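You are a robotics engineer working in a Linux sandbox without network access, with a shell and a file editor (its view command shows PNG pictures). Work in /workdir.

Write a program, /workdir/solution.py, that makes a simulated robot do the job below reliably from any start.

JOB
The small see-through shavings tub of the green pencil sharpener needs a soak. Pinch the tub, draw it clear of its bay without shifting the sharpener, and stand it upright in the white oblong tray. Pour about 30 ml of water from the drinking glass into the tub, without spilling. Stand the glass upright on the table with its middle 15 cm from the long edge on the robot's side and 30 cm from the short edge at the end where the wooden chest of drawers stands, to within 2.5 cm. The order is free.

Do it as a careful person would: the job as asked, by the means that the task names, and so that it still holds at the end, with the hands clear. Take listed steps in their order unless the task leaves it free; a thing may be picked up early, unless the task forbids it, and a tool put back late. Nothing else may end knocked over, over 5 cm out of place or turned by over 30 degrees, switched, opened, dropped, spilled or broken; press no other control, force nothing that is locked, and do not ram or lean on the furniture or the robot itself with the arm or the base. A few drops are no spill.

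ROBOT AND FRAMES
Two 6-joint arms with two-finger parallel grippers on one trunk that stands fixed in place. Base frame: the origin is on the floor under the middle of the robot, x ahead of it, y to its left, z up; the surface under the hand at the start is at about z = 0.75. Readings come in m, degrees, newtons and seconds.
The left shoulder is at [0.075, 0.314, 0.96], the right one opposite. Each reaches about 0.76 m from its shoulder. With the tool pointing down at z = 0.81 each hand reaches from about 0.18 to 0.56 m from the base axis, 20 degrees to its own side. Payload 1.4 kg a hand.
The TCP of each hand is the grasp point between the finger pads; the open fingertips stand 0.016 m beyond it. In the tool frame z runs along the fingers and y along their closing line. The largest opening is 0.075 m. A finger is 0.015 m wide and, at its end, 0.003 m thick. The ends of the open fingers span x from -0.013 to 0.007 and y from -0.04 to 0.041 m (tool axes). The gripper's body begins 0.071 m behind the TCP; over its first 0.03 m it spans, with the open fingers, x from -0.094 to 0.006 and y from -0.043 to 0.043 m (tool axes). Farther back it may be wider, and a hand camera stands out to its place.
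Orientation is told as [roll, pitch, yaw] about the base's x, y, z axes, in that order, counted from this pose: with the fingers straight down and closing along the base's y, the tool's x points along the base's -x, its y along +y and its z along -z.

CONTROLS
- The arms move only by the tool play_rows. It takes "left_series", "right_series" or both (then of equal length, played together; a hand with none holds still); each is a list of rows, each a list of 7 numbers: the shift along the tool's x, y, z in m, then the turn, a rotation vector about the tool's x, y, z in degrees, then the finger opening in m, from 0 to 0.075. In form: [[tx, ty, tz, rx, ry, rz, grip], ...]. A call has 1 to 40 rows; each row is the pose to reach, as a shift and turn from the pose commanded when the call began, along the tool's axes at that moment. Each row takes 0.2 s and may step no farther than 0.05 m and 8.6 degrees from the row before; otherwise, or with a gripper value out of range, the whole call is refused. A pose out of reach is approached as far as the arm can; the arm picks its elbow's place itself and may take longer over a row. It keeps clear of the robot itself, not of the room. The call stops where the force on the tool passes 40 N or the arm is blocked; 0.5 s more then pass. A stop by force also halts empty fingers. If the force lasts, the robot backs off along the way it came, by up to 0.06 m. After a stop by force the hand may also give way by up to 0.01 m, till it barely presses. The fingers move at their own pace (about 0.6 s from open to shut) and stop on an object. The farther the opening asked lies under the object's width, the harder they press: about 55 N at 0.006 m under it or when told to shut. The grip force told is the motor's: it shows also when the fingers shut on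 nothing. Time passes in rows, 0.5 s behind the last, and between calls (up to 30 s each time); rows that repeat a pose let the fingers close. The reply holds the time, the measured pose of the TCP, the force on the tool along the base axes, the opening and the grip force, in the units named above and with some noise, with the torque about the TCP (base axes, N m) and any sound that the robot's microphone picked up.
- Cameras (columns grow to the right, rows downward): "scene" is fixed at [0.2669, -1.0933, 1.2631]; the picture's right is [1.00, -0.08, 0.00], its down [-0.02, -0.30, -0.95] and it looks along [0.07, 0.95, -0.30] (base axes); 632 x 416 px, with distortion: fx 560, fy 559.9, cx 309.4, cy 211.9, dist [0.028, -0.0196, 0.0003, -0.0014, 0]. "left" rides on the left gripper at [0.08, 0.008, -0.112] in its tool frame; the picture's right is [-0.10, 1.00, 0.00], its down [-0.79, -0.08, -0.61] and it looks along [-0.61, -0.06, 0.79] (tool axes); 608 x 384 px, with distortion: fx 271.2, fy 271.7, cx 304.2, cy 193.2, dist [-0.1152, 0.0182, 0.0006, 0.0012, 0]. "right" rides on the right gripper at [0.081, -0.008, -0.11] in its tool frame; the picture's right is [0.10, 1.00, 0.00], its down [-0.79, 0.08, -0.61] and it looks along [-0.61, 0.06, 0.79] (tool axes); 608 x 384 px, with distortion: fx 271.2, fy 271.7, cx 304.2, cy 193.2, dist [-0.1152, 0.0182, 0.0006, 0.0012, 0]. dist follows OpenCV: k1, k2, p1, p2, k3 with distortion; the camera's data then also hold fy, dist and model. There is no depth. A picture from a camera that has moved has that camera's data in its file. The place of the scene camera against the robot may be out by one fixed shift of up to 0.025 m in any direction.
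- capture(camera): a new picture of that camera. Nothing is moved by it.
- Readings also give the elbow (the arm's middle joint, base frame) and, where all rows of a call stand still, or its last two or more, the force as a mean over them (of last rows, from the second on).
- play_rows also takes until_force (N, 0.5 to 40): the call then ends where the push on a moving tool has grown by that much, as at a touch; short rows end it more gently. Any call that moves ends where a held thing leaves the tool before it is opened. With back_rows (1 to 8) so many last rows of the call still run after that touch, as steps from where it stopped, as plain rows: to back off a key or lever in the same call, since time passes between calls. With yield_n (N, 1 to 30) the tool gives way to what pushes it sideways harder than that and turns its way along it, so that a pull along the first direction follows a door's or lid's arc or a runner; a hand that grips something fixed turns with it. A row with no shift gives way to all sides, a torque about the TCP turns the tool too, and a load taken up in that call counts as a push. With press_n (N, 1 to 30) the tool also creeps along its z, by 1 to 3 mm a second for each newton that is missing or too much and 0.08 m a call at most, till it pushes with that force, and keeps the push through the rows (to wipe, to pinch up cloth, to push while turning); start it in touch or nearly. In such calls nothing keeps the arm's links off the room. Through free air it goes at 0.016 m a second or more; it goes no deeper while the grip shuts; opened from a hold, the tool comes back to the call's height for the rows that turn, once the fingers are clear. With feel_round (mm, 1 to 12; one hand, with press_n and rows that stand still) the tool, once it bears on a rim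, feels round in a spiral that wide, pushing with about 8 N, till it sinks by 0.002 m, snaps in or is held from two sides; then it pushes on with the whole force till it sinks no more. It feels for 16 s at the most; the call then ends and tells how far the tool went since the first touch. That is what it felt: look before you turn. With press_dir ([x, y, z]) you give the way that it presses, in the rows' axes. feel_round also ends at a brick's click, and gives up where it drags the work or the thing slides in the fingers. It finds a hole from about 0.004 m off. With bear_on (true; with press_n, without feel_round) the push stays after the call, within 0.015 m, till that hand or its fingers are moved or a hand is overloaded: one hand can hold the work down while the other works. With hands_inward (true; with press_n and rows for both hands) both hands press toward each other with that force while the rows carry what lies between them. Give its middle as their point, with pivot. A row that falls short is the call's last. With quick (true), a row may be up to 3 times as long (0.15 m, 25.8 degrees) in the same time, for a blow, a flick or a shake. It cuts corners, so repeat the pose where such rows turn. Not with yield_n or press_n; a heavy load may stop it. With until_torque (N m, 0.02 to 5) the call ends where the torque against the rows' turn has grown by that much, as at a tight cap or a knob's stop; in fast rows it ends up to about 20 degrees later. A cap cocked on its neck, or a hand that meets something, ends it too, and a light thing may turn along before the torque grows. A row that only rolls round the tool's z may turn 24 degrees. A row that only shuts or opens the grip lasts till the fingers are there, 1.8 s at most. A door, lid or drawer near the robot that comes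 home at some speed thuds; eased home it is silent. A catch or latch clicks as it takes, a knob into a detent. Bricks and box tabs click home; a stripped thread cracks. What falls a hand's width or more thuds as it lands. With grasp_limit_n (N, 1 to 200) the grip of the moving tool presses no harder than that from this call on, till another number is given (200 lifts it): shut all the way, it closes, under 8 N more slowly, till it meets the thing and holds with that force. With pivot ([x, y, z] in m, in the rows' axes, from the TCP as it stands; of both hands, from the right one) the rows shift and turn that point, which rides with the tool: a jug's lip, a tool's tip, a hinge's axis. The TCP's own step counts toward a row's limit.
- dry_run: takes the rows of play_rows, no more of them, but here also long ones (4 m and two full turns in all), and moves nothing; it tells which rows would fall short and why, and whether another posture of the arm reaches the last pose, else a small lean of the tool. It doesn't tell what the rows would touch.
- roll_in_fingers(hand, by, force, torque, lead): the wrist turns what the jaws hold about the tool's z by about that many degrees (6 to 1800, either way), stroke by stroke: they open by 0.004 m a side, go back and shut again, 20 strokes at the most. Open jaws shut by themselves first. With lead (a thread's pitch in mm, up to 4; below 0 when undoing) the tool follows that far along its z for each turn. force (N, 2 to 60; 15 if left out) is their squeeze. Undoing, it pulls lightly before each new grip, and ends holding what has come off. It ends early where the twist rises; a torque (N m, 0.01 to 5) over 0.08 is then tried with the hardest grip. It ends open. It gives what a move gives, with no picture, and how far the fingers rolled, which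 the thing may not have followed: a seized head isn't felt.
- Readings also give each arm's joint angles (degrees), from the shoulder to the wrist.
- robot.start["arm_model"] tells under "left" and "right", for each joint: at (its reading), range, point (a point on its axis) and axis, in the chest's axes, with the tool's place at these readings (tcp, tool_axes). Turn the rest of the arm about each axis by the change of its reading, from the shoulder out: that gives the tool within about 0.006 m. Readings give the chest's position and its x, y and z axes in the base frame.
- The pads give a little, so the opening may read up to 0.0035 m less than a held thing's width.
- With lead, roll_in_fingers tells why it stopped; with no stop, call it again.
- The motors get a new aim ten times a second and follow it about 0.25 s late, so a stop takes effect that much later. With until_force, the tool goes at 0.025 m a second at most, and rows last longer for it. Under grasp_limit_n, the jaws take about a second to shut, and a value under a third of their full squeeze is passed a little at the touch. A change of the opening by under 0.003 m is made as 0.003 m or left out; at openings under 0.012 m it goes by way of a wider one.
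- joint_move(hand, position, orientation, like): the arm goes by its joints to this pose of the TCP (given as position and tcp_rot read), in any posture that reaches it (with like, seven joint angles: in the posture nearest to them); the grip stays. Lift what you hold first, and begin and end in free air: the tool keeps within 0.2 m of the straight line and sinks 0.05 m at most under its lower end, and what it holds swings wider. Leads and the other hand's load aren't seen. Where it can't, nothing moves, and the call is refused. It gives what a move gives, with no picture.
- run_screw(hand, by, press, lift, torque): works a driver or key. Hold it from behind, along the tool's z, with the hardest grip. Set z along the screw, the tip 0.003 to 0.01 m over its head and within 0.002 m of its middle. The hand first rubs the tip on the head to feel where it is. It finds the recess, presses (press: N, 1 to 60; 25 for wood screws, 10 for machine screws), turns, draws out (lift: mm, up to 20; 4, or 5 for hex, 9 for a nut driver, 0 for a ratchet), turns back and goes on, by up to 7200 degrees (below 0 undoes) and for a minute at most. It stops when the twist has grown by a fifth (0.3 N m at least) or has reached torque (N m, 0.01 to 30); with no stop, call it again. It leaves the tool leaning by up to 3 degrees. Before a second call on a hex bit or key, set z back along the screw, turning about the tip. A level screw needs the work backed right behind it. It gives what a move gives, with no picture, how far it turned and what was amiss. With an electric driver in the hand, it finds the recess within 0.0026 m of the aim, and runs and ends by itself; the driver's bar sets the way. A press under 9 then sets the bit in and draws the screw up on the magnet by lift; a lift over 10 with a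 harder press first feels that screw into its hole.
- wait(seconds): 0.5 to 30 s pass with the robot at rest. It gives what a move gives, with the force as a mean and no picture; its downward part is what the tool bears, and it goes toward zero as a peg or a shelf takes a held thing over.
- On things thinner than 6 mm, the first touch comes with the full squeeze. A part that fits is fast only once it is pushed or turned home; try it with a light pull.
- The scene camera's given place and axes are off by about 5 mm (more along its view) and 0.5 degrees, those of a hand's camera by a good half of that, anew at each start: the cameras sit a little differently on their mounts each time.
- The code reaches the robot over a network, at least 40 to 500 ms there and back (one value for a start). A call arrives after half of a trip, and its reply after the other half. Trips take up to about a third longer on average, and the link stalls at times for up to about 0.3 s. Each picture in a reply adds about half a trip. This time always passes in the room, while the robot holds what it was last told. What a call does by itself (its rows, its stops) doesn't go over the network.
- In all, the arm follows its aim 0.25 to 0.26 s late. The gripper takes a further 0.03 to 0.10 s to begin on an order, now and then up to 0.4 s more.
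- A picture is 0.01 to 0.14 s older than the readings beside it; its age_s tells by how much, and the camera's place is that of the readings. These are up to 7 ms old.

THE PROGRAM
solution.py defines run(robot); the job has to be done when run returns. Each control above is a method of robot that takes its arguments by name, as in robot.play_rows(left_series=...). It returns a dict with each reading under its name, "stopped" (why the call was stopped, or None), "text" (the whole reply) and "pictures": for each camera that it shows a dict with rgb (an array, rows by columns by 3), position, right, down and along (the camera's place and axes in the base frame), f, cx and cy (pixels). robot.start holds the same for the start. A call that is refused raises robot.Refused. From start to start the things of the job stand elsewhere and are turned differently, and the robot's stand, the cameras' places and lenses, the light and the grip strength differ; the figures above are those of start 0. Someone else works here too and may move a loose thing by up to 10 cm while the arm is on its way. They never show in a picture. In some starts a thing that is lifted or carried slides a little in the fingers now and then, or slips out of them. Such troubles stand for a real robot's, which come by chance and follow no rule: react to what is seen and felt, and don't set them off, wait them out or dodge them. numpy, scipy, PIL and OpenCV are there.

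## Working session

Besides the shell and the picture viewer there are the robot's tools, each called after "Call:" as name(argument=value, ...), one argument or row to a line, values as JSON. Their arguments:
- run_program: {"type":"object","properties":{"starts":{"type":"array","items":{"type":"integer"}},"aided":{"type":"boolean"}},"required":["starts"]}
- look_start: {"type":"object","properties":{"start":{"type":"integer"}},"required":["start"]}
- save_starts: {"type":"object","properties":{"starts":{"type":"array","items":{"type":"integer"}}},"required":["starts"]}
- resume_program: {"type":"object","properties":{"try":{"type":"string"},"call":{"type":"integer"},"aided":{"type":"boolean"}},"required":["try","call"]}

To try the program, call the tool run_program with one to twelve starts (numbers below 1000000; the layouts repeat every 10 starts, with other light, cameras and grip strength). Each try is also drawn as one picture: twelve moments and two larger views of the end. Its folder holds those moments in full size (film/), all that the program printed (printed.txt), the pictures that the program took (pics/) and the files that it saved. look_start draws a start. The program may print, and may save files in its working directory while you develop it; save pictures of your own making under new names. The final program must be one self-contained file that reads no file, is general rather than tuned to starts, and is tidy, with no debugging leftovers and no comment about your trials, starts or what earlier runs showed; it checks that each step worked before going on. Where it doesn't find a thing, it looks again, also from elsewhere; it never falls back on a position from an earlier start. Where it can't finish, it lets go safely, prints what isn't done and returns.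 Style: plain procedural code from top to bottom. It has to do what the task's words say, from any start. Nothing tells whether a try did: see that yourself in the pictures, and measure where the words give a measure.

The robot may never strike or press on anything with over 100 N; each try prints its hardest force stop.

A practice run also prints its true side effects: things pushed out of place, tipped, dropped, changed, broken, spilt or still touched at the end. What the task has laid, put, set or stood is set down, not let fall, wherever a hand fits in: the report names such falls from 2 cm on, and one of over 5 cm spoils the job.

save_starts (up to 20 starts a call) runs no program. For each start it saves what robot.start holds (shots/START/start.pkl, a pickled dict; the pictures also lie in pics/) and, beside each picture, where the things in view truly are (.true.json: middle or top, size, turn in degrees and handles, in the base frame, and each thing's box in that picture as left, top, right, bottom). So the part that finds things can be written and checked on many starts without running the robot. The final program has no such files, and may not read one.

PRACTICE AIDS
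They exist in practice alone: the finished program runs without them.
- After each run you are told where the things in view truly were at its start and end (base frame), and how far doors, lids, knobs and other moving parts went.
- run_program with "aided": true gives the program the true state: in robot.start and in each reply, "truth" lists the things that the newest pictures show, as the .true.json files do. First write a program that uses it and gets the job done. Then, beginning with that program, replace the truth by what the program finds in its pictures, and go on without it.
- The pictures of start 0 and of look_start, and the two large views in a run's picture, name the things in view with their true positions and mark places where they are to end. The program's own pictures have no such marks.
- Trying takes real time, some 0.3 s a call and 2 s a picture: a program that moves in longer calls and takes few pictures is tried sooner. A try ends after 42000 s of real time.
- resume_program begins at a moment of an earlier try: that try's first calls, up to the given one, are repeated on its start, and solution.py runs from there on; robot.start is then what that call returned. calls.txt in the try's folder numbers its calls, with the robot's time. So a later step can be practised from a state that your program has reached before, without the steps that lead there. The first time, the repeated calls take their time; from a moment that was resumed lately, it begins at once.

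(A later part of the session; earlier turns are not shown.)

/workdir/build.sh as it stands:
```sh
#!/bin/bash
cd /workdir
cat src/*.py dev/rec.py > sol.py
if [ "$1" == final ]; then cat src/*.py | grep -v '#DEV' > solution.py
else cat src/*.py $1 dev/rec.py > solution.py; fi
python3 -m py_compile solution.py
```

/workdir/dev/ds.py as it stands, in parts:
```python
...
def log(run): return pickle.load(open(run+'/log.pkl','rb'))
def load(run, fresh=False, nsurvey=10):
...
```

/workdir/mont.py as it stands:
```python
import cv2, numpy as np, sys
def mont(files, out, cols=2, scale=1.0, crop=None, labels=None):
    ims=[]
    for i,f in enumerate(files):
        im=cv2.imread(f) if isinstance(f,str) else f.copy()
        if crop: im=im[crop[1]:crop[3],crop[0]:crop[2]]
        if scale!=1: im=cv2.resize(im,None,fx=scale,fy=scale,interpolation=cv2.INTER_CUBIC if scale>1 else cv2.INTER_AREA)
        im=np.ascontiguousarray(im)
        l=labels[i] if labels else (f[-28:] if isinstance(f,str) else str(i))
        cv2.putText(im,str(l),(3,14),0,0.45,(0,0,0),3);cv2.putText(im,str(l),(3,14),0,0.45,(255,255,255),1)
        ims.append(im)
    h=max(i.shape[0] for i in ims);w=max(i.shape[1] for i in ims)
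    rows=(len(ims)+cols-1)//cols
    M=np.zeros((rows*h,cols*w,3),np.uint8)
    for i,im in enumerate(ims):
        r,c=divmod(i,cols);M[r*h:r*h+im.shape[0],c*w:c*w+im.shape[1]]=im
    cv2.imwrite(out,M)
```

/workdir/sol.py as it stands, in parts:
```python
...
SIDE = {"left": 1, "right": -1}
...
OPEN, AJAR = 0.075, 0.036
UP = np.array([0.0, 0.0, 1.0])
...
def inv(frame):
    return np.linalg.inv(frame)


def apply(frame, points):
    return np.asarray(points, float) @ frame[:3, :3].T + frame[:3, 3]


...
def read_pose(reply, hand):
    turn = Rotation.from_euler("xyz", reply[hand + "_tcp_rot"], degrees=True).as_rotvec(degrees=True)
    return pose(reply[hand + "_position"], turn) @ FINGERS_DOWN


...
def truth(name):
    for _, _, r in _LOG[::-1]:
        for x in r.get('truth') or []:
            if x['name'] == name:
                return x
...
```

```bash
cd /workdir; cat src/d_things.py src/e_plan.py
```

```text
# ---------------------------------------------------------------- the things and how they are found

def rectangle(half_x, half_y, z, corner):
    return [line for s in (-1, 1) for line in (((corner - half_x, s * half_y, z), (half_x - corner, s * half_y, z)),
                                               ((s * half_x, corner - half_y, z), (s * half_x, half_y - corner, z)))]


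def tub_lines():
    x, y, top = SIZES["tub"]
    uprights = [((a, b, 0.002), (a, b, top)) for a in (0.001 - x, x - 0.001) for b in (0.001 - y, y - 0.001)]
    return rectangle(x, y, top, 0.004) + rectangle(x, y, 0.0005, 0.004) + uprights


FIXED_OUTLINES = {"tub": strokes(tub_lines(), 0.011), "tray": strokes(rectangle(*SIZES["tray"], 0.018), 0.013)}


def glass_outline(view, frames, levels):
    """The water's surface, floor and sides and the glass's sides and rim, as this view sees them."""
    eye, up = (inv(frames) @ view["camera"][:, 3]).T[..., None], frames[:, 2].T[..., None]
    facing = np.arctan2(eye[1], eye[0])
    ring = facing + np.radians(np.arange(5, 360, 10))
    grazing = np.arccos(np.clip((GLASS_RADIUS + GLASS_TAPER * eye[2]) / np.hypot(eye[0], eye[1]), -1, 1))
    flanks, part = facing + grazing * np.repeat([-1, 1], 8), np.tile(np.linspace(0.06, 0.94, 8), 2)

    def surface(angle):
        rise = up[0] * np.cos(angle) + up[1] * np.sin(angle)
        z = (up[2] * levels[:, None] - GLASS_RADIUS * rise) / (up[2] + GLASS_TAPER * rise)
        return z.clip(GLASS_FLOOR, GLASS_HEIGHT)

    points, tangents = [], []
    for angle, z, wall, runs in ((ring, surface(ring), 0, "level"),
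                                 (facing + np.radians(np.arange(-68, 69, 8)), GLASS_FLOOR, 0, "round"),
                                 (flanks, GLASS_FLOOR + part * (surface(flanks) - GLASS_FLOOR), 0, "up"),
                                 (flanks, GLASS_HEIGHT * 0.55 * part, GLASS_WALL, "up"),
                                 (flanks, GLASS_HEIGHT * (0.55 + 0.45 * part), GLASS_WALL, "up"),
                                 (ring, GLASS_HEIGHT, GLASS_WALL, "round")):
        c, s, one = np.cos(angle), np.sin(angle), np.ones_like(angle)
        radius = GLASS_RADIUS + GLASS_TAPER * z + wall
        points.append(np.dstack([radius * c, radius * s, z * one]))
        if runs == "up":
            tangents.append(np.dstack([GLASS_TAPER * c, GLASS_TAPER * s, one]))
        else:
            axis = frames[:, None, 2, :3] if runs == "level" else UP
            tangents.append(unit(np.cross(axis, np.dstack([c, s, -GLASS_TAPER * one]))))
    return np.hstack(points), np.hstack(tangents)


def likeness(views, name, frames, levels, blurred):
    """How well the views show the thing at each of these poses: about 0 for not at all, 0.6 for plainly."""
    support, seen = np.zeros(len(frames)), np.zeros(len(frames))
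    for view in views:
        near = np.all(np.abs(project(view["camera"], frames[:, :3, 3]) - CENTRE) < 1.3 * CENTRE, axis=1)
        if near.any():
            outline = FIXED_OUTLINES.get(name) or glass_outline(view, frames[near], levels[near])
            edges, visible = edge_support(view, frames[near], *outline, blurred)
            support[near] += edges.mean(1)
            seen[near] += visible.mean(1)
    return support / (seen + 0.15 + 0.08 * len(views))


def refit(views, name, frame, level, spread, pivot=np.eye(4), **effort):
    """Fits a thing near a guess of its pose and water level. It may shift and turn about the pivot."""
    def placed(change):
        return frame @ pivot @ pose(change[..., :3], change[..., 3:6]) @ inv(pivot), level + change[..., 6]

    def score(changes, blurred):
        return likeness(views, name, *placed(changes), blurred)

    change = best_fit(score, np.array(spread), **effort)
    return dict(zip(("pose", "level"), placed(change)), score=score(change[None], False)[0])


def find(views, name, low, high):
    """Searches a rectangle of the table for a thing that stands about upright. None if it is not seen."""
    yaws, levels = {"tub": (np.arange(0, 180, 12), [0]), "tray": (np.arange(0, 180, 6), [0]),
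                    "glass": ([0], np.arange(0.022, 0.065, 0.008))}[name]
    places = np.mgrid[low[0]:high[0]:0.006, low[1]:high[1]:0.006, TABLE_Z:1].reshape(3, -1).T
    kinds = [(yaw, level) for yaw in yaws for level in levels]
    scores = np.array([likeness(views, name, pose(places, yaw * UP), np.full(len(places), level), True)
                       for yaw, level in kinds])
    fits = []
    for _ in range(8):
        kind, place = np.unravel_index(scores.argmax(), scores.shape)
        yaw, level = kinds[kind]
        fits.append(refit(views, name, pose(places[place], yaw * UP), level, STANDING_SPREAD, rounds=12, tries=120))
        scores[:, np.linalg.norm(places - places[place], axis=1) < 0.015] = -1
    best = max(fits, key=lambda fit: fit["score"])
    if name != "tray" and len(views) > 1:
        leaning = max((refit(views, name, fit["pose"], fit["level"], LEANING_SPREAD) for fit in fits), key=lambda fit: fit["score"])
        best = leaning if leaning["score"] > best["score"] + 0.03 else best
    note("find", name, [(round(f["score"], 2), int(1000 * np.linalg.norm(difference(f["pose"], best["pose"])[:2]))) for f in fits], best["pose"][:3, 3], best["level"], best["score"], tilt_of(best["pose"]))  #DEV
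    return best if best["score"] > (FOUND if len(views) > 1 else FOUND_AT_A_GLANCE) else None


def table_edge(views, outward, offsets, stretch):
    """The line at which the reddish wood ends, on the side that faces the given heading: its normal and offset."""
    line = strokes([((0, stretch[0], 0), (0, stretch[1], 0))], 0.012)
    reds = [redness(view) for view in views]

    def score(guesses, blurred):
        frames = pose(turn=guesses[:, 1:] * UP) @ pose(guesses[:, :1] * (1, 0, 0) + TABLE_Z * UP)
        sides = [(line[0] + (x, 0, 0)) @ frames[:, :3, :3].transpose(0, 2, 1) + frames[:, None, :3, 3] for x in (-0.005, 0.005)]
        total, seen = 0, 0.5
        for view, red in zip(views, reds):
            edges, visible = edge_support(view, frames, *line, blurred)
            inside, outside = (sample(red, project(view["camera"], points)) for points in sides)
            total = total + (0.4 * edges + visible * np.clip(1.5 * (inside - outside), -0.6, 0.6)).mean(1)
            seen = seen + visible.mean(1)
        return total / seen

    guesses = np.mgrid[offsets[0]:offsets[1]:0.003, outward - 8:outward + 8:0.5].reshape(2, -1).T
    rough = guesses[score(guesses, True).argmax()]
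    best = rough + best_fit(lambda changes, blurred: score(rough + changes, blurred), [0.002, 0.3], rounds=8, tries=60)
    note("edge", best, score(best[None], False), score(guesses[abs(guesses[:, 0] - best[0]) > 0.03], True).max())  #DEV
    if score(best[None], False)[0] < 0.3:
        raise Trouble("an edge of the table is not to be seen")
    return pose(turn=best[1] * UP)[:2, 0], best[0]


def find_beam(views):
    """The beam's place. The frame of the pictures may lie a centimetre off the robot's own."""
    front, end, top = SIZES["beam"]
    outline = strokes([((front, -end, z), (front, end, z)) for z in (0, top)], 0.02)
    frames = pose(BEAM_PLACE + np.arange(-0.03, 0.03, 0.001)[:, None] * (1, 0, 0))
    return {"pose": frames[sum(edge_support(view, frames, *outline)[0].sum(1) for view in views).argmax()]}


def find_sharpener(views):
    """The place that looks green from every side, at the height of the sharpener's foot as at that of its lid."""
    greens = []
    for view in views:
        red, green, blue = np.moveaxis(blur(view["colour"], 1.5), -1, 0)
        greens.append(np.float32((green > red + 0.03) & (green > (red + blue) / 2 + 0.08)) * view["clear"])
    shares = [sum(from_above(view, green, z) for view, green in zip(views, greens))
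              / (0.5 + sum(from_above(view, np.float32(view["clear"]), z) for view in views))
              for z in TABLE_Z + np.array([0.01, 0.05, 0.09])]
    _, best, _, cell = cv2.minMaxLoc(cv2.blur(np.min(shares, axis=0), (95, 95)))
    note("sharpener", best)  #DEV
    if best < 0.1:
        raise Trouble("the sharpener is not to be seen")
    return {"pose": pose(grid_points(np.array([cell[::-1]]))[0])}


def water_volume(level, tilt=0.0):
    """What the glass holds at this tilt when the surface crosses its axis at this level."""
    z, step = np.linspace(GLASS_FLOOR, GLASS_HEIGHT, 400, endpoint=False, retstep=True)
    radius = GLASS_RADIUS + GLASS_TAPER * (z + step / 2)
    dry = np.clip((z + step / 2 - level) / (radius * np.tan(np.radians(max(tilt, 1.0)))), -1, 1)
    return 1e6 * step * np.sum(radius ** 2 * (np.arccos(dry) - dry * np.sqrt(1 - dry ** 2)))



# ---------------------------------------------------------------- planning

def filled(corners):
    """Points about a centimetre apart all over a convex body."""
    a, b = np.triu_indices(len(corners))
    points = np.linspace(corners[a], corners[b], 9).reshape(-1, 3)
    return points[np.unique(np.round(points / 0.012), axis=0, return_index=True)[1]]


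GRIPPER_POINTS = np.vstack([filled(part) for part in gripper_parts(AJAR) + [box_corners((-0.08, -0.036, -0.2), (-0.008, 0.036, -0.13))]])
HAND_POINTS = np.vstack([GRIPPER_POINTS, filled(box_corners((0.064, -0.026, -0.134), (0.102, 0.026, -0.098)))])  # with the camera
BODY_POINTS = {"tub": filled(corners_of("tub")),
               "glass": np.array([apply(standing(0, 0, yaw, z), (GLASS_RADIUS + GLASS_TAPER * z + GLASS_WALL, 0, 0))
                                  for yaw in range(0, 360, 20) for z in np.linspace(0, GLASS_HEIGHT, 5)])}
BACKED_OFF = pose((0, 0, -0.065))


def gap_to(name, frame, points):
    half = SIZES[name] * (1, 1, 0.5)
    return np.linalg.norm((np.abs(apply(inv(frame), points) - half * UP) - half).clip(0), axis=1).min()


def room(world, points, ignored=()):
    """How far these points keep from the things on the table and from the robot's stand."""
    return min(gap_to(name, thing["pose"], points) for name, thing in world["things"].items() if name not in ignored)


def room_for_hand(world, hand, tools, points, ignored):
    """The same for points that ride with the tool. The robot itself keeps the gripper, as it reads, well off its beam."""
    gaps = [room(world, np.vstack([apply(tool, points) for tool in tools]), ignored)]
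    for tool in tools:
        if tool[0, 3] < 0.33 and tool[2, 3] < 0.95:
            read = nudged(tool, -reading_error(world, hand, tool))
            gaps.append(gap_to("beam", pose(BEAM_PLACE), apply(read, GRIPPER_POINTS)) - 0.016)
    return min(gaps)


def strain(world, hand, tools, points, ignored):
    """How awkward these poses are, for the joints and for the points that ride with the tool. Infinite if impossible."""
    spare = min(arm_posture(hand, tool)[2] for tool in tools)
    gap = room_for_hand(world, hand, tools, points, ignored) - 0.003 if spare > 1 else 0
    return 10 / spare + 0.01 / gap if gap > 0 else np.inf


def grips(name):
    """Ways to pinch a thing's wall on its -x side, each as the thing's pose in the tool frame and a demerit."""
    if name == "tub":
        wall, best_pitch = pose((0.001 - SIZES["tub"][0], 0, SIZES["tub"][2] - 0.008)), 15
    else:
        wall, best_pitch = pose((-GLASS_MOUTH - 0.0005, 0, GLASS_HEIGHT - 0.009), (0, -np.degrees(GLASS_TAPER), 0)), 25
    return [(inv(wall @ hand_pose(0, 0, 0, yaw, pitch)), ((pitch - best_pitch) / 30) ** 2)
            for yaw in (-90, 90) for pitch in (5, 15, 25, 35, 45)]


def pouring_pose(world, way, tilt):
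    """The glass with its lip a little short of the tub's middle and its wall clear of the tub's rim.

    The way is the direction to pour in, the angle of the lip round the glass and its least height over the rim.
    """
    mouth = pose(apply(world["things"]["tub"]["pose"], SIZES["tub"] * UP), way[0] * UP)
    lip = pose((-0.010, 0, max(way[2], 0.014 + GLASS_HEIGHT * np.cos(np.radians(tilt)) ** 2)), (0, tilt, 0))
    return mouth @ lip @ standing(-GLASS_MOUTH, 0, way[1], -GLASS_HEIGHT)


def best_way_to_pour(world, hand, grip):
    """The strain of the easiest way to pour, and that way."""
    steepest = pouring_tilt(water_volume(world["things"]["glass"]["level"]), POUR_ML - world["poured"]) + 2
    points = np.vstack([HAND_POINTS, apply(grip, BODY_POINTS["glass"])])
    ways = [(yaw, lip, height) for yaw in range(0, 360, 10) for lip in (-20, 0, 20) for height in (0.02, 0.04)]
    return min((strain(world, hand, [pouring_pose(world, way, tilt) @ inv(grip) for tilt in (steepest, 40, 0)],
                       points, ("glass", "tub")) + abs(way[1]) / 20 + 25 * way[2], way) for way in ways)


def best_stand(world, hand, name, grip, stands):
    """The strain of the easiest of these poses to take a thing from or to leave it at, and that pose."""
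    least, best = np.inf, None
    for stand, demerit in sorted(stands, key=lambda entry: entry[1]):
        if demerit >= least:
            break
        tool = stand @ inv(grip)
        cost = demerit + strain(world, hand, [tool, tool @ BACKED_OFF, pose(0.025 * UP) @ tool], HAND_POINTS, (name, "tray"))
        if cost < least:
            least, best = cost, stand
    return least, best


def as_it_stands(name, frame):
    """The poses that look alike, each with no demerit."""
    return [(frame @ pose(turn=yaw * UP), 0) for yaw in range(0, 360, 180 if name == "tub" else 10)]


def tray_margin(world, tub):
    """How far the tub's corners keep inside the tray's floor."""
    corners = apply(inv(world["things"]["tray"]["pose"]) @ tub, corners_of("tub"))
    return (TRAY_FLOOR - np.abs(corners))[:, :2].min()


def stands_in_tray(world):
    """Poses for the tub in the tray. Those near its middle and with room for the glass are better."""
    tubs = [world["things"]["tray"]["pose"] @ standing(x, 0, yaw, TRAY_FLOOR[2])
            for x in np.linspace(-0.045, 0.045, 11) for yaw in range(0, 360, 15)]
    tray = world["things"]["tray"]["pose"][:3, 3]
    return [(tub, 0.003 / tray_margin(world, tub) + 6 * np.linalg.norm(tub[:3, 3] - tray)
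             + 40 * max(0, 0.09 - room(world, apply(tub, [0.06 * UP]), ("tub", "tray", "glass"))))
            for tub in tubs if tray_margin(world, tub) > 0.008]


def stands_near_goal(world):
    """Free poses for the glass. Those off its goal serve only to pass it to the other hand."""
    shifts = [(x, y, 0) for x in (-0.01, 0, 0.01) for y in (-0.01, 0, 0.01)]
    shifts += [(x, y, 0) for x in (-0.06, 0, 0.06) for y in np.arange(-0.3, 0.15, 0.05)]
    glasses = [(world["goal"] @ pose(shift), np.interp(np.linalg.norm(shift), (0, 0.025, 0.4), (0, 8, 16))) for shift in shifts]
    return [(stand, demerit) for glass, demerit in glasses if room(world, apply(glass, BODY_POINTS["glass"]), ("glass",)) > 0.006
            for stand, _ in as_it_stands("glass", glass)]


def best_grasp(world, name, onward):
    """The hand, the grip and the thing's pose for it that are easiest now and for what follows, onward(hand, grip)."""
    options = []
    for hand in SIDE:
        for grip, demerit in grips(name):
            cost, stand = best_stand(world, hand, name, grip, as_it_stands(name, world["things"][name]["pose"]))
            if cost < np.inf:
                options.append((demerit + cost + onward(hand, grip), hand, grip, stand))
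    cost, *grasp = min(options, key=lambda option: option[0], default=[np.inf])
    if cost == np.inf:
        raise Trouble(f"no hand can take the {name} as it stands")
    note("grasp", name, cost, grasp[0], "pitch", round(tilt_of(grasp[1] @ FINGERS_DOWN)), "yaw", round(heading(grasp[2][:3, 0])))  #DEV
    return grasp


def route(world, hand, start, goal):
    """Waypoints to the goal, as low as the things in between allow."""
    held, points, ignored = world["held"], HAND_POINTS, ()
    if held and held["hand"] == hand:
        points, ignored = np.vstack([points, apply(held["grip"], BODY_POINTS[held["name"]])]), (held["name"],)
    needed = np.clip(room_for_hand(world, hand, [goal], points, ignored) - 0.001, 0.004, 0.012)
    for rises in sorted(np.mgrid[0:0.2:0.015, 0:0.2:0.015].reshape(2, -1).T, key=np.linalg.norm):
        first, last = pose(rises[:, None] * UP) @ [start, goal]
        way = [first] + sweep(hand, first, last, 25)
        if (min(arm_posture(hand, tool)[2] for tool in way) >= min(0, arm_posture(hand, start)[2])
                and room_for_hand(world, hand, way, points, ignored) >= needed):
            return [first, last, goal]
    raise Trouble(f"the {hand} arm has no free way")


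# ---------------------------------------------------------------- how water leaves the glass

def brim_volume(tilt):
    """What the glass holds when the water just reaches the lip."""
    return water_volume(GLASS_HEIGHT - GLASS_MOUTH * np.tan(np.radians(tilt)), tilt)


def ready_tilt(volume):
    """A little short of the tilt at which the water reaches the lip."""
    return brentq(lambda tilt: brim_volume(tilt) - volume, 0, 89) - 8


def tipping(ready, steepest):
    """The tilts of one pour, a row each. It is brisk, since a trickle clings to the glass and runs down outside."""
    return np.interp(np.arange(1, 22), (0, 5, 9, 21), (ready, steepest, ready - 4, 0))


def outflow(volume, tilts):
    """How much runs out during these rows. The lip is a weir: the flow goes with the square of what lies above it."""
    left = volume
    for tilt in np.interp(np.arange(0, len(tilts), 0.25), np.arange(len(tilts)), tilts):
        left -= 0.05 * WEIR * max(0, left - brim_volume(tilt)) ** 2
    return volume - left


def pouring_tilt(volume, wanted):
    ready = ready_tilt(volume)
    tilts = np.linspace(ready + 9, min(ready + 29, 89), 12)
    return np.interp(wanted, [outflow(volume, tipping(ready, steepest)) for steepest in tilts], tilts)
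```

```bash
cd /workdir; cat dev/rec.py dev/ed.py dev/ds.py dev/t15.py dev/hd.py; ls runs | tail -30
```

```text
# ---- development wrapper
import pickle as _pickle, time as _time, traceback as _tb
MM = np.array([1000, 1000, 1000, 1, 1, 1])
np.set_printoptions(legacy='1.25', suppress=True, precision=3, linewidth=200)
_LOG = []
_OUT = [None]
_KEEP = {}
def note(*a):
    if _OUT[0]:
        print(f'[{len(_LOG) - 1}]', *[round(float(x), 4) if isinstance(x, (float, np.floating)) else x for x in a], file=_OUT[0], flush=True)
def keep(name, value):
    _KEEP.setdefault(name, []).append((len(_LOG) - 1, value))
def truth(name):
    for _, _, r in _LOG[::-1]:
        for x in r.get('truth') or []:
            if x['name'] == name:
                return x
class _Rec:
    def __init__(self, robot):
        self._r = robot; self.start = robot.start; _LOG.append(('start', {}, robot.start))
    def __getattr__(self, name):
        f = getattr(self._r, name)
        if name == 'Refused':
            return f
        def call(**kw):
            r = f(**kw); _LOG.append((name, kw, r))
            odd = [l for l in r['text'].split('\n') if not l.startswith(('t:', 'left_', 'right_', 'chest', 'left joints', 'right joints', 'taken'))]
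            if odd or r['stopped']:
                note('!!', r['stopped'], odd)
            return r
        return call
_inner = globals().get('probe') or globals().get('run')
def run(robot):
    _OUT[0] = open('say.txt', 'w')
    try:
        _inner(_Rec(robot))
    except Exception as e:
        note(_tb.format_exc()); print('CRASH', repr(e)[:100])
    finally:
        note('cpu', _time.process_time())
        _pickle.dump(_LOG, open('log.pkl', 'wb')); _pickle.dump(_KEEP, open('keep.pkl', 'wb'))
def sub(p,*pairs):
    p='/workdir/src/'+p; s=open(p).read()
    for a,b in pairs:
        assert a in s,(p,a); s=s.replace(a,b)
    open(p,'w').write(s)
def between(p,a,b,new):
    p='/workdir/src/'+p; s=open(p).read(); i=s.index(a); j=s.index(b,i) if b else len(s); open(p,'w').write(s[:i]+new+s[j:])
import sys, os, pickle, glob
sys.path.insert(0,'/workdir')
from sol import *
from mont import mont
def log(run): return pickle.load(open(run+'/log.pkl','rb'))
def load(run, fresh=False, nsurvey=10):
    f='/tmp/ds_'+os.path.basename(run)+'.pkl'
    if os.path.exists(f) and not fresh: return pickle.load(open(f,'rb'))
    V=[];T={}
    for k,(name,kw,r) in enumerate(log(run)):
        if 'left_position' in r: last=r
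        T={**T,**{t['name']:t for t in r.get('truth',[])}}
        if name=='capture' and kw['camera']!='scene':
            V.append(((r['pictures'][kw['camera']],last,kw['camera']),T,k))
    w={'held':None,'calibration':np.zeros(42),'camera offset':{h:camera_offset([make_view(*s,np.eye(4)) for s,_,_ in V[:nsurvey] if s[2]==h]) for h in SIDE}}
    V=[dict(view_past_gripper(w,*s),truth=T,call=k) for s,T,k in V]
    map_table(w,V[:nsurvey])
    for v in V[nsurvey:]: locate(w,v)
    pickle.dump((w,V),open(f,'wb')); return w,V
def bgr(v): return (np.exp(v['colour'])-8).clip(0,255).astype(np.uint8)[...,::-1].copy()
R7=sorted(glob.glob('/workdir/runs/007_*'))

def draw(v,items,im=None,scale=1):
    im=bgr(v) if im is None else im
    if scale!=1: im=cv2.resize(im,None,fx=scale,fy=scale,interpolation=cv2.INTER_CUBIC)
    for P,c in items:
        for p in (project(v['camera'],P)+.5)*scale-.5:
            if abs(p).max()<9999: cv2.circle(im,(int(p[0]*8),int(p[1]*8)),9,c,-1,cv2.LINE_AA,3)
    return im
def crop(v,im,P,s,scale=1):
    c=(project(v['camera'],np.array(P,float))*scale).clip(0,9999); return cv2.getRectSubPix(im,(int(2*s*scale),)*2,(float(int(c[0]))+.5,float(int(c[1]))+.5))

import sol as _sol
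class End(BaseException): pass
class Replay:
    Refused=type('Refused',(Exception,),{})
    def __init__(s,run): s.L=log(run); s.start=s.L[0][2]; s.k=0
    def __getattr__(s,name):
        def f(**kw):
            s.k+=1
            if s.k>=len(s.L) or s.L[s.k][0]!=name: raise End(s.k)
            _sol._LOG.append(0); return s.L[s.k][2]
        return f
def replay(run,say=None):
    """runs sol's program on logged replies; gives world, {call: view}"""
    W=[];V={}; nw,vp=_sol.new_world,_sol.view_past_gripper; r=Replay(run); _sol._LOG[:]=[0]; _sol._OUT[0]=say
    ids={id(x[2]['pictures'][x[1]['camera']]):k for k,x in enumerate(r.L) if x[0]=='capture'}
    _sol.new_world=lambda rb:(W.append(nw(rb)),W[0])[1]
    def vp2(w,p,*a):
        v=vp(w,p,*a); k=ids[id(p)]; V[k]=v; v['truth']={t['name']:t for t in r.L[k][2].get('truth') or []}; return v
    _sol.view_past_gripper=vp2
    try: _sol._inner(r)
    except (End,Trouble) as e: print('replay ended',repr(e))
    finally: _sol.new_world,_sol.view_past_gripper=nw,vp
    return W[0],V
def outline_points(v,name,f):
    P=FIXED_OUTLINES[name][0] if name in FIXED_OUTLINES else glass_outline(v,f['pose'][None],np.array([f['level']]))[0][0]
    return apply(f['pose'],P)
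def fits_picture(run,names=('glass',),size=110,scale=1.5,cols=4,calls=None):
    L=log(run); ims=[];lab=[]
    for k,(name,cam,f,*_) in pickle.load(open(run+'/keep.pkl','rb'))['fit']:
        if name not in names or (calls and k not in calls): continue
        h=L[k][1]['camera']; last=[x[2] for x in L[:k] if 'left_position' in x[2]][-1]
        v=make_view(L[k][2]['pictures'][h],last,h,np.eye(4)); v['camera']=cam; P=outline_points(v,name,f)
        ims.append(crop(v,draw(v,[(P,(0,255,0))],scale=scale),P.mean(0),size,scale)); lab.append(f'{k} {name} {f["score"]:.2f}')
    mont(ims,'/workdir/v/a.png',cols,labels=lab)

def kept(run,names=('tub','glass','tray')):
    """(call, name, view, fit, last reply, truth) for each fit that the run kept"""
    L=log(run); out=[]
    for k,(name,cam,f,*more) in pickle.load(open(run+'/keep.pkl','rb')).get('fit',[]):
        if name not in names: continue
        while L[k][0]!='capture': k-=1
        h=L[k][1]['camera']; last=[x[2] for x in L[:k] if 'left_position' in x[2]][-1]
        v=view_past_gripper({'held':None,'camera offset':{h:more[0] if more else np.eye(4)}},L[k][2]['pictures'][h],last,h); v['camera']=cam
        t=[t for t in L[k][2].get('truth') or [] if name in t['name']]
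        out.append((k,name,v,f,last,t[0] if t else None))
    return out
from hd import *
for run in sys.argv[1:]:
    H=held_views(run); L=log(run); hand=H[0]['view']['hand']
    K=[k for k in kept(run,('glass',)) if k[0]<H[0]['call']][-1]; off=apply(K[3]['pose'],.0425*UP)-K[5]['centre']
    W=[];D=[];X=[]
    for h in H:
        last=[x[2] for x in L[:h['call']] if 'left_position' in x[2]][-1]
        g=inv(H[0]['tool'])@H[0]['fit']['pose']; c=apply(inv(h['tool']@g),h['truth']['centre']+off)-.0425*UP
        W.append(last[hand+'_grip_width']*1000); D.append(c[2]*1000); X.append(c[1]*1000)
    print(run[-11:],'w',' '.join('%.1f'%w for w in W),'| up',' '.join('%.0f'%d for d in D),'| side',' '.join('%.0f'%d for d in X))
# held-glass dataset: per run list of dicts(view, tool, fit, truth)
from ds import *
def held_views(run):
    out=[]; stand=None
    for k,name,v,f,last,t in kept(run,('glass',)):
        if last[v['hand']+'_grip_width']<.02:
            out.append(dict(call=k,view=v,tool=v['camera']@inv(v['mount']),fit=f,truth=t,stand=stand))
        elif out: break
        else: stand=f
    return out
RUNS=[r for r in sorted(glob.glob('/workdir/runs/01[123]_*')) if not r.endswith('011_start9')]
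011_start3
011_start9
012_start4
012_start5
012_start6
012_start7
012_start8
013_start11
013_start4
013_start6
013_start8
014_start10
014_start11
014_start14
014_start16
014_start17
014_start18
015_start11
015_start14
015_start16
015_start18
015_start4
016_start11
016_start12
016_start13
016_start15
016_start19
016_start6
016_start8
016_start9
```

```bash
cd /workdir/dev; cat > t18.py <<'EOF'
from ds import *
run=sys.argv[1]
L=log(run); last={}
for k,(name,kw,r) in enumerate(L):
    for t in r.get('truth') or []:
        n=t['name']
        if not any(s in n for s in ('tub','tray','glass')): continue
        c=np.array(t.get('centre',t.get('top')))
        if n in last and 'glass' not in n and np.linalg.norm(c-last[n])>.0015: print(k,name,n,c,t.get('turn'),t.get('tilt'))
        last[n]=c
EOF
python3 t18.py ../runs/016_start13; grep -E '\] (pour |hold|again|TROUBLE|!!|grasp|width)' ../runs/016_start13/say.txt | cut -c1-200
```

```text
34 play_rows shavings tub [0.347 0.207 0.8  ] None 0
36 play_rows shavings tub [0.276 0.035 0.795] None 1
38 play_rows shavings tub [0.279 0.03  0.78 ] None 1
39 play_rows shavings tub [0.278 0.032 0.78 ] None 1
40 play_rows shavings tub [0.275 0.034 0.774] None 1
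105 play_rows shavings tub [0.27  0.058 0.774] None 0
105 play_rows palette tray [0.277 0.029 0.758] None 0
[24] grasp tub 1.2425 left pitch 15 yaw -63
[26] again tub 0.5781 [-0.6  0.3 -0.  -0.   0.  -1. ] -0.0002
[30] again tub 0.5188 [ 0.7 -0.   0.   0.  -0.   0.8] -0.0002
[33] width 0.0023
[35] hold tub [0.49, 0.49, 0.49, 0.47, 0.49, 0.52] [-0.7  0.3 -0.5 -0.7 -0.6 -0.4] tilt 0.7 ml 0.0
[37] hold tub [0.41, 0.41, 0.41, 0.35, 0.41, 0.41] [ 2.2 -2.4  0.4  0.6 -0.8  1.1] tilt 0.4 ml 0.0
[37] again tray 0.6628 [-0.1 -0.1 -0.4 -0.1 -0.1 -0.4] -0.0002
[44] again tub 0.4413 [-1.3  3.1 -0.1  0.   0.   0.1] -0.0004
[45] grasp glass 2.5561 left pitch 25 yaw -20
[47] again glass 0.5496 [ 0.1 -0.5  0.  -0.   0.   0. ] 0.0411
[50] again glass 0.5733 [ 0.1 -0.4  0.  -0.   0.   0. ] 0.0408
[54] width 0.005
[56] hold glass [0.27, 0.49, 0.49, 0.49, 0.49, 0.49] [ 3.  -2.9 15.9  1.4  0.2 -1. ] tilt 2.1 ml 101.1
[59] hold glass [0.41, 0.42, 0.43, 0.43, 0.43, 0.43] [ 0.5  2.3  0.1  0.2  0.4 -0.3] tilt 0.5 ml 104.6
[59] TROUBLE the glass has slid too far down in the fingers to be tipped
[92] grasp glass 2.6023 left pitch 25 yaw -10
[94] again glass 0.5545 [-0.  -0.8 -0.  -0.   0.  -0. ] 0.0406
[97] again glass 0.5529 [ 0.5 -0.   0.1 -0.   0.   0.1] 0.0406
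[102] width 0.0059
[104] hold glass [0.39, 0.41, 0.43, 0.37, 0.41, 0.52] [-6.1 -4.1  0.  -2.4  0.9  2.6] tilt 3.7 ml 104.4
[107] hold glass [0.23, 0.24, 0.25, 0.43, 0.24, 0.36] [ 8.2  3.  21.7  1.2  2.  -1.7] tilt 3.1 ml 99.2
[107] TROUBLE the glass has slid too far down in the fingers to be tipped
[142] grasp glass 2.9034 left pitch 15 yaw -20
[144] again glass 0.5315 [ 0.2 -0.1  0.  -0.   0.  -0. ] 0.0414
[147] again glass 0.5541 [ 0.2 -0.3  0.  -0.   0.   0. ] 0.0413
[151] width 0.0053
[153] hold glass [0.54, 0.55, 0.55, 0.54, 0.55, 0.54] [-3.1 -3.5 -1.1 -2.2  0.3  1. ] tilt 2.5 ml 108.0
[156] hold glass [0.45, 0.48, 0.48, 0.45, 0.45, 0.48] [ 3.9  2.5  0.7 -1.9  1.9 -0.1] tilt 2.5 ml 109.3
[158] hold glass [0.46, 0.46, 0.43, 0.35, 0.46, 0.44] [ 0.2 -0.5  0.2 -0.2 -0.   0. ] tilt 44.3 ml 112.5
[158] again tub 0.4781 [ 1.1  1.1  0.   0.  -0.  -0.5] 0.0004
[161] pour 2.11 (70, 0, 0.04) V 110.3409 ready 45.0773 steepest 70.5372 now 44.9826 true 46
[164] hold glass [0.44, 0.46, 0.46, 0.41, 0.44, 0.46] [-0.1  0.4 -0.1  0.4  0.3 -0.2] tilt 1.1 ml 74.1
[166] hold glass [0.53, 0.55, 0.55, 0.55, 0.54, 0.55] [-2.1  0.9 -0.5  0.1  1.3  0.3] tilt 1.6 ml 75.0
[172] again glass 0.5044 [-0.1  1.5  0.1  0.   0.  -0.1] 0.0306
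```

```bash
cd /workdir/dev; sed -n '/^\[102\]/,/^\[112\]/p' ../runs/016_start13/say.txt | cut -c1-220; cat > t19.py <<'EOF'
from ds import *
L=log('../runs/016_start13')
for k in range(101,110):
    name,kw,r=L[k]
    print(k,name,{a:(len(b) if isinstance(b,list) else b) for a,b in kw.items()},r.get('t'),r.get('left_position'),r.get('left_tcp_rot'),r.get('left_grip_width'),r.get('left_finger_force'))
    for t in r.get('truth') or []:
        if any(s in t['name'] for s in ('tub','tray','glass')): print('    ',{a:b for a,b in t.items() if a not in ('box','size')})
EOF
python3 t19.py; ls ../runs/016_start13 ../runs/016_start13/film
```

```text
[102] width 0.0059
[103] move left 8 305.2 [ 0.8 -0.1 -4.3  0.1 -0.4 -0.3] [0.6, -0.3, -4.8] 0.0059
[104] locate left 112 114 [ 1.244 -0.282  1.757 -0.302 -0.086  0.07 ]
[104] hold glass [0.39, 0.41, 0.43, 0.37, 0.41, 0.52] [-6.1 -4.1  0.  -2.4  0.9  2.6] tilt 3.7 ml 104.4
[105] move left 23 312.0 [ 0.4 -0.3 -1.5 -0.3  0.1 -0.3] [-0.3, -0.2, 0.7] 0.0029
[107] locate left 174 179 [-2.752 -0.456  0.254 -0.391  0.099 -0.317]
[107] hold glass [0.23, 0.24, 0.25, 0.43, 0.24, 0.36] [ 8.2  3.  21.7  1.2  2.  -1.7] tilt 3.1 ml 99.2
[107] TROUBLE the glass has slid too far down in the fingers to be tipped
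[108] move left 24 321.6 [ 0.6  0.3 -3.4  0.1 -0.  -0.2] [-1.6, 1.8, -0.3] 0.0027
[109] move left 3 323.1 [ 0.4  0.3 -2.8  0.1  0.1 -0.2] [-0.3, 0.8, -0.7] 0.0027
[110] move left 2 324.3 [-0.1  0.6 -2.6  0.3  0.3  0.1] [-0.8, 0.2, -1.4] 0.0027
[111] move left 2 325.6 [-0.4  0.8 -2.3  0.5 -0.  -0.1] [-0.1, 3.5, -4.5] 0.0027
[112] move left 2 326.8 [ 0.1 -0.3 -1.4 -0.1  0.3 -0.1] [3.2, -5.8, -3.9] 0.0027
101 play_rows {'left_series': 2} 300.9 [0.2674, -0.1672, 0.8251] [6.6, -26.9, -104.3] 0.0359 0.1
     {'name': 'shavings tub', 'centre': [0.275, 0.034, 0.774], 'yaw': -174.0, 'tilt': 0, 'foot_top_z': [0.754, 0.794]}
     {'name': 'brush water glass', 'centre': [0.312, -0.156, 0.793], 'yaw': -165.0, 'tilt': 0, 'foot_top_z': [0.75, 0.835]}
     {'name': 'palette tray', 'centre': [0.278, 0.025, 0.758], 'yaw': -84.0, 'tilt': 0, 'foot_top_z': [0.75, 0.766]}
102 play_rows {'left_series': 4, 'grasp_limit_n': 200} 302.8 [0.2676, -0.1675, 0.8248] [7.1, -27.0, -104.4] 0.0059 57.2
     {'name': 'shavings tub', 'centre': [0.275, 0.034, 0.774], 'yaw': -174.0, 'tilt': 0, 'foot_top_z': [0.754, 0.794]}
     {'name': 'brush water glass', 'centre': [0.31, -0.161, 0.795], 'yaw': -171.0, 'tilt': 4, 'foot_top_z': [0.749, 0.84]}
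     {'name': 'palette tray', 'centre': [0.278, 0.025, 0.758], 'yaw': -84.0, 'tilt': 0, 'foot_top_z': [0.75, 0.766]}
103 play_rows {'left_series': 8} 305.2 [0.27, -0.1703, 0.8578] [7.8, -27.4, -105.0] 0.0059 57.2
     {'name': 'shavings tub', 'centre': [0.275, 0.034, 0.774], 'yaw': -174.0, 'tilt': 0, 'foot_top_z': [0.754, 0.794]}
     {'name': 'brush water glass', 'centre': [0.311, -0.164, 0.827], 'yaw': -171.0, 'tilt': 5, 'foot_top_z': [0.781, 0.873]}
     {'name': 'palette tray', 'centre': [0.278, 0.025, 0.758], 'yaw': -84.0, 'tilt': 0, 'foot_top_z': [0.75, 0.766]}
104 capture {'camera': 'left'} None None None None None
     {'name': 'shavings tub', 'centre': [0.275, 0.034, 0.774], 'yaw': -174.0, 'tilt': 0, 'foot_top_z': [0.754, 0.794]}
     {'name': 'brush water glass', 'centre': [0.311, -0.164, 0.827], 'yaw': -171.0, 'tilt': 5, 'foot_top_z': [0.781, 0.873]}
     {'name': 'palette tray', 'centre': [0.278, 0.025, 0.758], 'yaw': -84.0, 'tilt': 0, 'foot_top_z': [0.75, 0.766]}
105 play_rows {'left_series': 23} 312.0 [0.2243, -0.051, 0.8781] [-1.7, -29.6, -29.7] 0.0029 57.5
     {'name': 'shavings tub', 'centre': [0.27, 0.058, 0.774], 'yaw': 168.0, 'tilt': 0, 'foot_top_z': [0.754, 0.794]}
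     {'name': 'brush water glass', 'centre': [0.252, -0.012, 0.82], 'yaw': -106.0, 'tilt': 3, 'foot_top_z': [0.775, 0.865]}
     {'name': 'palette tray', 'centre': [0.277, 0.029, 0.758], 'yaw': -85.0, 'tilt': 0, 'foot_top_z': [0.75, 0.766]}
106 wait {'seconds': 2} 314.8 [0.2242, -0.0509, 0.8779] [-1.6, -29.5, -29.7] 0.0029 57.0
     {'name': 'shavings tub', 'centre': [0.27, 0.058, 0.774], 'yaw': 168.0, 'tilt': 0, 'foot_top_z': [0.754, 0.794]}
     {'name': 'brush water glass', 'centre': [0.252, -0.012, 0.82], 'yaw': -106.0, 'tilt': 3, 'foot_top_z': [0.774, 0.865]}
     {'name': 'palette tray', 'centre': [0.277, 0.029, 0.758], 'yaw': -85.0, 'tilt': 0, 'foot_top_z': [0.75, 0.766]}
107 capture {'camera': 'left'} None None None None None
     {'name': 'shavings tub', 'centre': [0.27, 0.058, 0.774], 'yaw': 168.0, 'tilt': 0, 'foot_top_z': [0.754, 0.794]}
     {'name': 'brush water glass', 'centre': [0.252, -0.012, 0.82], 'yaw': -106.0, 'tilt': 3, 'foot_top_z': [0.774, 0.865]}
     {'name': 'palette tray', 'centre': [0.277, 0.029, 0.758], 'yaw': -85.0, 'tilt': 0, 'foot_top_z': [0.75, 0.766]}
108 play_rows {'left_series': 24} 321.6 [0.271, -0.1595, 0.8692] [6.0, -30.0, -103.9] 0.0027 57.1
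     {'name': 'shavings tub', 'centre': [0.27, 0.059, 0.774], 'yaw': 168.0, 'tilt': 0, 'foot_top_z': [0.754, 0.794]}
     {'name': 'brush water glass', 'centre': [0.309, -0.158, 0.812], 'yaw': -176.0, 'tilt': 3, 'foot_top_z': [0.767, 0.857]}
     {'name': 'palette tray', 'centre': [0.277, 0.029, 0.758], 'yaw': -85.0, 'tilt': 0, 'foot_top_z': [0.75, 0.766]}
109 play_rows {'left_series': 3} 323.1 [0.2709, -0.1597, 0.8527] [5.9, -30.0, -103.9] 0.0027 57.1
     {'name': 'shavings tub', 'centre': [0.27, 0.059, 0.774], 'yaw': 168.0, 'tilt': 0, 'foot_top_z': [0.754, 0.794]}
     {'name': 'brush water glass', 'centre': [0.309, -0.158, 0.795], 'yaw': -176.0, 'tilt': 3, 'foot_top_z': [0.75, 0.84]}
     {'name': 'palette tray', 'centre': [0.277, 0.029, 0.758], 'yaw': -85.0, 'tilt': 0, 'foot_top_z': [0.75, 0.766]}
../runs/016_start13:
calls.txt
film
film.png
keep.pkl
log.pkl
pics
printed.txt
say.txt
solution.py

../runs/016_start13/film:
00_0s.png
01_25s.png
02_50s.png
03_99s.png
04_124s.png
05_154s.png
06_186s.png
07_221s.png
08_290s.png
09_343s.png
10_436s.png
11_503s.png
```

```bash
cd /workdir/dev; cat > t20.py <<'EOF'
# true slide of held things, per call, from readings + truth
from ds import *
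for run in sys.argv[1:]:
    try: L=log(run)
    except Exception as e: continue
    out=[]; prev=None
    for k,(name,kw,r) in enumerate(L):
        if 'left_position' not in r: continue
        cur=None
        for h in SIDE:
            if r[h+'_grip_width']<.014 and r[h+'_finger_force']>5:
                T=read_pose(r,h)
                c=[(np.linalg.norm(np.array(t['centre'])-T[:3,3]),t['name'],t) for t in r.get('truth') or [] if 'tub' in t['name'] or 'glass' in t['name']]
                if c:
                    _,n,t=min(c,key=lambda x:x[0]); cur=(n,apply(inv(T),t['centre']),r[h+'_grip_width'],t,r['t'])
        if cur and not prev: out.append('|%s w%.1f'%(cur[0].split()[-1],cur[2]*1000)); t0=cur[4]
        if cur and prev and cur[0]==prev[0]:
            d=np.linalg.norm(cur[1])-np.linalg.norm(prev[1])
            if d>.0028 or prev[2]-cur[2]>.0007: out.append('[%d t+%.0f..%.0f d%s w%.1f z%.3f-%.3f]'%(k,prev[4]-t0,cur[4]-t0,((cur[1]-prev[1])*1000).round().astype(int),cur[2]*1000,prev[3]['foot_top_z'][0],cur[3]['foot_top_z'][0]))
        prev=cur
    print(run[-11:],*out)
EOF
python3 t20.py ../runs/01[1-6]_*
```

```text
/011_start0 |tub w2.4 |glass w5.4 [55 t+9..15 d[ 3 -2  2] w5.1 z0.806-0.788]
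/011_start1 |tub w2.5 |glass w5.5
/011_start2 |tub w2.5 |glass w5.9
/011_start3 |tub w2.6 |glass w5.8 [59 t+7..12 d[-1  1  8] w5.4 z0.804-0.786]
/011_start9 |tub w2.4 |glass w6.0 |glass w6.2 [131 t+2..4 d[-1 -3  1] w6.2 z0.779-0.783] |glass w6.2 |glass w6.2
/012_start4 |tub w2.4 [37 t+2..10 d[ 4  0 12] w2.4 z0.780-0.768] |glass w5.4 [58 t+7..11 d[1 5 7] w4.9 z0.802-0.787]
/012_start5 |tub w2.4 |glass w5.5 [58 t+2..9 d[-1  5  3] w5.4 z0.781-0.805] [63 t+16..22 d[2 4 4] w5.4 z0.777-0.808]
/012_start6 |tub w2.5 [36 t+2..8 d[ 6  4 -1] w2.5 z0.777-0.778] |glass w5.0 [56 t+2..7 d[-2  6  2] w5.0 z0.779-0.808] [62 t+15..22 d[2 5 9] w5.0 z0.784-0.808] [64 t+22..27 d[ 1  7 -3] w5.0 z0.808-0.776]
/012_start7 |tub w2.5 |glass w5.8 [56 t+8..13 d[ 5 -8  8] w5.8 z0.803-0.793]
/012_start8 |tub w2.5 [37 t+2..8 d[ 3 -6  3] w2.5 z0.781-0.771] |glass w6.1 [58 t+6..10 d[0 2 3] w6.0 z0.809-0.792]
013_start11 |tub w2.6 [34 t+2..8 d[10  0  2] w2.6 z0.776-0.770] |glass w5.6 [50 t+0..2 d[ 8  3 16] w4.0 z0.750-0.761]
/013_start4 |tub w2.4 [36 t+2..11 d[ 1 -1  8] w2.4 z0.776-0.817] |glass w5.4 [58 t+7..11 d[3 5 7] w5.1 z0.807-0.779] [62 t+17..21 d[3 3 6] w5.1 z0.806-0.777] [66 t+27..32 d[3 4 6] w5.1 z0.806-0.775] [70 t+37..41 d[2 5 8] w4.9 z0.802-0.771] [74 t+48..52 d[2 5 8] w4.6 z0.801-0.768]
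/013_start6 |tub w2.5 [34 t+2..9 d[ 6  8 -1] w2.5 z0.780-0.777] |glass w5.6 [56 t+8..13 d[ 2 -2  3] w5.3 z0.805-0.773] [60 t+19..24 d[ 2 -1  7] w4.7 z0.806-0.770] [64 t+31..36 d[ 1 -2  3] w4.7 z0.795-0.768] [66 t+36..42 d[4 3 3] w3.1 z0.768-0.793] [68 t+42..48 d[ 4 -4  4] w3.1 z0.793-0.757] [72 t+55..61 d[-7 -5  3] w2.8 z0.790-0.775]
/013_start8 |tub w2.5 [36 t+2..8 d[ 4 -7  7] w2.5 z0.777-0.766] |glass w5.6 [57 t+6..10 d[1 2 3] w5.5 z0.806-0.781] [65 t+28..32 d[0 0 4] w4.9 z0.801-0.781] [67 t+32..38 d[3 1 2] w4.6 z0.781-0.795] [69 t+38..42 d[ 3 -1  4] w4.6 z0.795-0.770]
014_start10 |glass w5.2 [40 t+15..19 d[ 3 -2  3] w5.2 z0.804-0.777]
014_start11 |glass w5.6
014_start14 |glass w5.7 [41 t+14..19 d[3 6 7] w5.5 z0.803-0.774]
014_start16 |glass w5.1 [37 t+2..6 d[0 5 4] w4.6 z0.779-0.803] [54 t+33..40 d[4 2 8] w4.4 z0.790-0.810] [60 t+47..52 d[ 1  8 -2] w4.4 z0.810-0.774]
014_start17 |glass w5.3 [40 t+14..18 d[ 3 -5  8] w5.1 z0.805-0.782]
014_start18 |glass w5.6 [34 t+2..8 d[ 5 -2  4] w5.6 z0.778-0.804]
015_start11 |glass w5.6 [46 t+21..26 d[-2  0  9] w5.0 z0.782-0.805] [50 t+29..33 d[ 62 -82  35] w0.0 z0.805-0.750]
015_start14 |glass w5.2 [34 t+2..6 d[0 3 2] w5.2 z0.774-0.802] [38 t+8..13 d[2 1 3] w5.2 z0.802-0.773]
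015_start16 |glass w5.1 [46 t+21..27 d[1 1 4] w4.6 z0.785-0.806] [50 t+30..37 d[-2 13 -1] w4.6 z0.806-0.776]
015_start18 |glass w5.3
/015_start4 |glass w5.1 [39 t+8..11 d[2 1 4] w5.1 z0.803-0.780]
016_start11 |tub w2.6 |glass w5.6
016_start12 |tub w2.5 [63 t+2..8 d[1 1 6] w2.5 z0.781-0.767] |glass w5.7
016_start13 |tub w2.3 [36 t+2..11 d[12  1 -2] w2.5 z0.779-0.774] |glass w5.0 [55 t+0..2 d[ 8 -4 19] w3.4 z0.749-0.761] [57 t+2..9 d[-11  19   4] w3.2 z0.761-0.804] |glass w5.9 [105 t+2..9 d[-4 14 27] w2.9 z0.781-0.775] |glass w5.3 [154 t+2..10 d[-13  17  -1] w5.0 z0.782-0.798] [162 t+25..30 d[1 3 6] w4.8 z0.777-0.806]
016_start15 |tub w2.4 |glass w5.3
016_start19 |tub w2.5 |glass w6.1 [60 t+9..14 d[ 2 -1  8] w6.1 z0.806-0.795]
/016_start6 |tub w2.5 [34 t+2..9 d[ 7  7 -2] w2.5 z0.778-0.778] |glass w5.0 [55 t+2..7 d[ 0  5 11] w4.0 z0.779-0.800] [62 t+20..25 d[4 4 9] w3.4 z0.786-0.807] [65 t+28..34 d[ 2  8 -1] w3.1 z0.807-0.769]
/016_start8 |tub w2.5 [37 t+2..8 d[ 2 -6  0] w2.5 z0.778-0.772] [39 t+8..10 d[ 2 -2  1] w2.5 z0.772-0.762] |glass w6.0 [55 t+0..2 d[ 8  1 18] w3.8 z0.750-0.762] |glass w5.7 [105 t+9..13 d[0 3 2] w5.7 z0.806-0.790]
/016_start9 |tub w2.4 |glass w7.8 [58 t+11..16 d[  4 -12   5] w7.6 z0.802-0.788]
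```

```bash
cd /workdir; sed -n '52,58p' runs/016_start8/calls.txt | cut -c1-200; sed -n '52,58p' runs/016_start13/calls.txt | cut -c1-200; cat > dev/mk14.py <<'EOF'
import sys,pickle
run,call,deeper,force=sys.argv[1],int(sys.argv[2]),float(sys.argv[3]),float(sys.argv[4])
L=pickle.load(open(f'/workdir/runs/{run}/log.pkl','rb'))
lift=L[call][1].get('left_series') or L[call][1].get('right_series'); hand='left' if 'left_series' in L[call][1] else 'right'
carry=L[call+2][1][hand+'_series']
open('/workdir/dev/p14.py','w').write(f'''
def probe(robot):
    hand={hand!r}; lift={lift!r}; carry={carry!r}
    def go(rows,**o):
        r=robot.play_rows(**{{hand+"_series":rows}},**o); t=truth("brush water glass")
        print(r["t"],"w",r[hand+"_grip_width"],"F",r[hand+"_finger_force"],"tcp z",r[hand+"_position"][2],"glass",t["centre"],t["tilt"],"gap",round(1000*(r[hand+"_position"][2]-t["centre"][2])))
    down=read_pose(robot.start,hand)[:3,:3].T@(-UP)
    if {deeper}: go([[*map(float,down*{deeper}),0,0,0,AJAR]]*2)
    go([[0,0,0,0,0,0,0.0]]*4,grasp_limit_n={force})
    go(lift); go(carry)
''')
EOF
python3 dev/mk14.py 016_start8 55 0.010 200 && ./build.sh dev/p14.py
```

```text
52 133.7 s play_rows
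53 134.8 s play_rows
54 136.5 s play_rows
55 138.5 s play_rows
56 138.7 s capture
57 142.9 s play_rows
58 145.5 s wait
52 154.4 s play_rows
53 155.7 s play_rows
54 157.5 s play_rows
55 159.8 s play_rows
56 160.1 s capture
57 166.6 s play_rows
58 169.4 s wait
```

Call:
resume_program(
  try="016_start8",
  call=53,
  aided=true,
)

```text
start 8: the program ran to its end; ended at 143 s after 4 calls; force stops 0; side effects: water glass is still touched; picture: runs/017_start8/film.png
truly, at the start (base frame, m): shavings tub middle [0.445, 0.233, 0.77], turned -56.0 degrees; palette top [0.428, -0.1, 0.754], turned -9.0 degrees; brush water glass middle [0.443, -0.315, 0.793], turned -119.0 degrees; front table edge top [0.45, -0.35, 0.75], turned -90.0 degrees; palette tray middle [0.428, -0.1, 0.758], turned -9.0 degrees
truly, at the end (base frame, m): shavings tub middle [0.406, -0.087, 0.775], turned -92.0 degrees; palette top [0.428, -0.1, 0.754], turned -9.0 degrees; brush water glass middle [0.448, -0.136, 0.839], turned -140.0 degrees; front table edge top [0.45, -0.35, 0.75], turned -90.0 degrees; palette tray middle [0.428, -0.1, 0.758], turned -9.0 degrees; HB drawing pencil middle [0.714, -0.061, 0.754], turned -103.0 degrees; 2B drawing pencil middle [0.716, -0.035, 0.754], turned -105.0 degrees; marker middle [0.723, -0.321, 0.759], turned -82.0 degrees; drawing middle [0.75, -0.35, 0.754], its own corners [[0.645, -0.202, 0.754], [0.645, -0.499, 0.754], [0.855, -0.499, 0.754], [0.855, -0.202, 0.754]], 100% lying open; clipboard middle [0.753, -0.35, 0.756], turned -90.0 degrees; ruler middle [0.77, 0.018, 0.753], turned 1.0 degrees; flowered tablecloth middle [0.791, -0.345, 0.75], its own corners [[0.588, 0.057, 0.751], [0.588, -0.742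, 0.751], [0.998, -0.745, 0.751], [0.998, 0.055, 0.751]], 100% lying open; electric pencil sharpener middle [0.67, 0.2, 0.816], turned -90.0 degrees; eraser middle [0.875, -0.05, 0.756], turned -18.0 degrees
truly, parts that move: wire clip turns from 0 (shut) to 48 (open) degrees: 0.3 at the start, 0.3 to 0.3 on the way, 0.3 at the end
135.9 w 0.036 F 0.0 tcp z 0.8208 glass [0.443, -0.315, 0.793] 0 gap 28
137.7 w 0.0059 F 59.7 tcp z 0.8207 glass [0.448, -0.315, 0.793] 0 gap 28
139.8 w 0.0021 F 60.1 tcp z 0.8515 glass [0.449, -0.315, 0.796] 7 gap 55
143.2 w 0.0021 F 60.0 tcp z 0.8948 glass [0.448, -0.136, 0.839] 5 gap 56
```

```bash
cd /workdir; python3 dev/mk14.py 016_start8 55 0.0 25 && ./build.sh dev/p14.py
```

```text
(no output)
```

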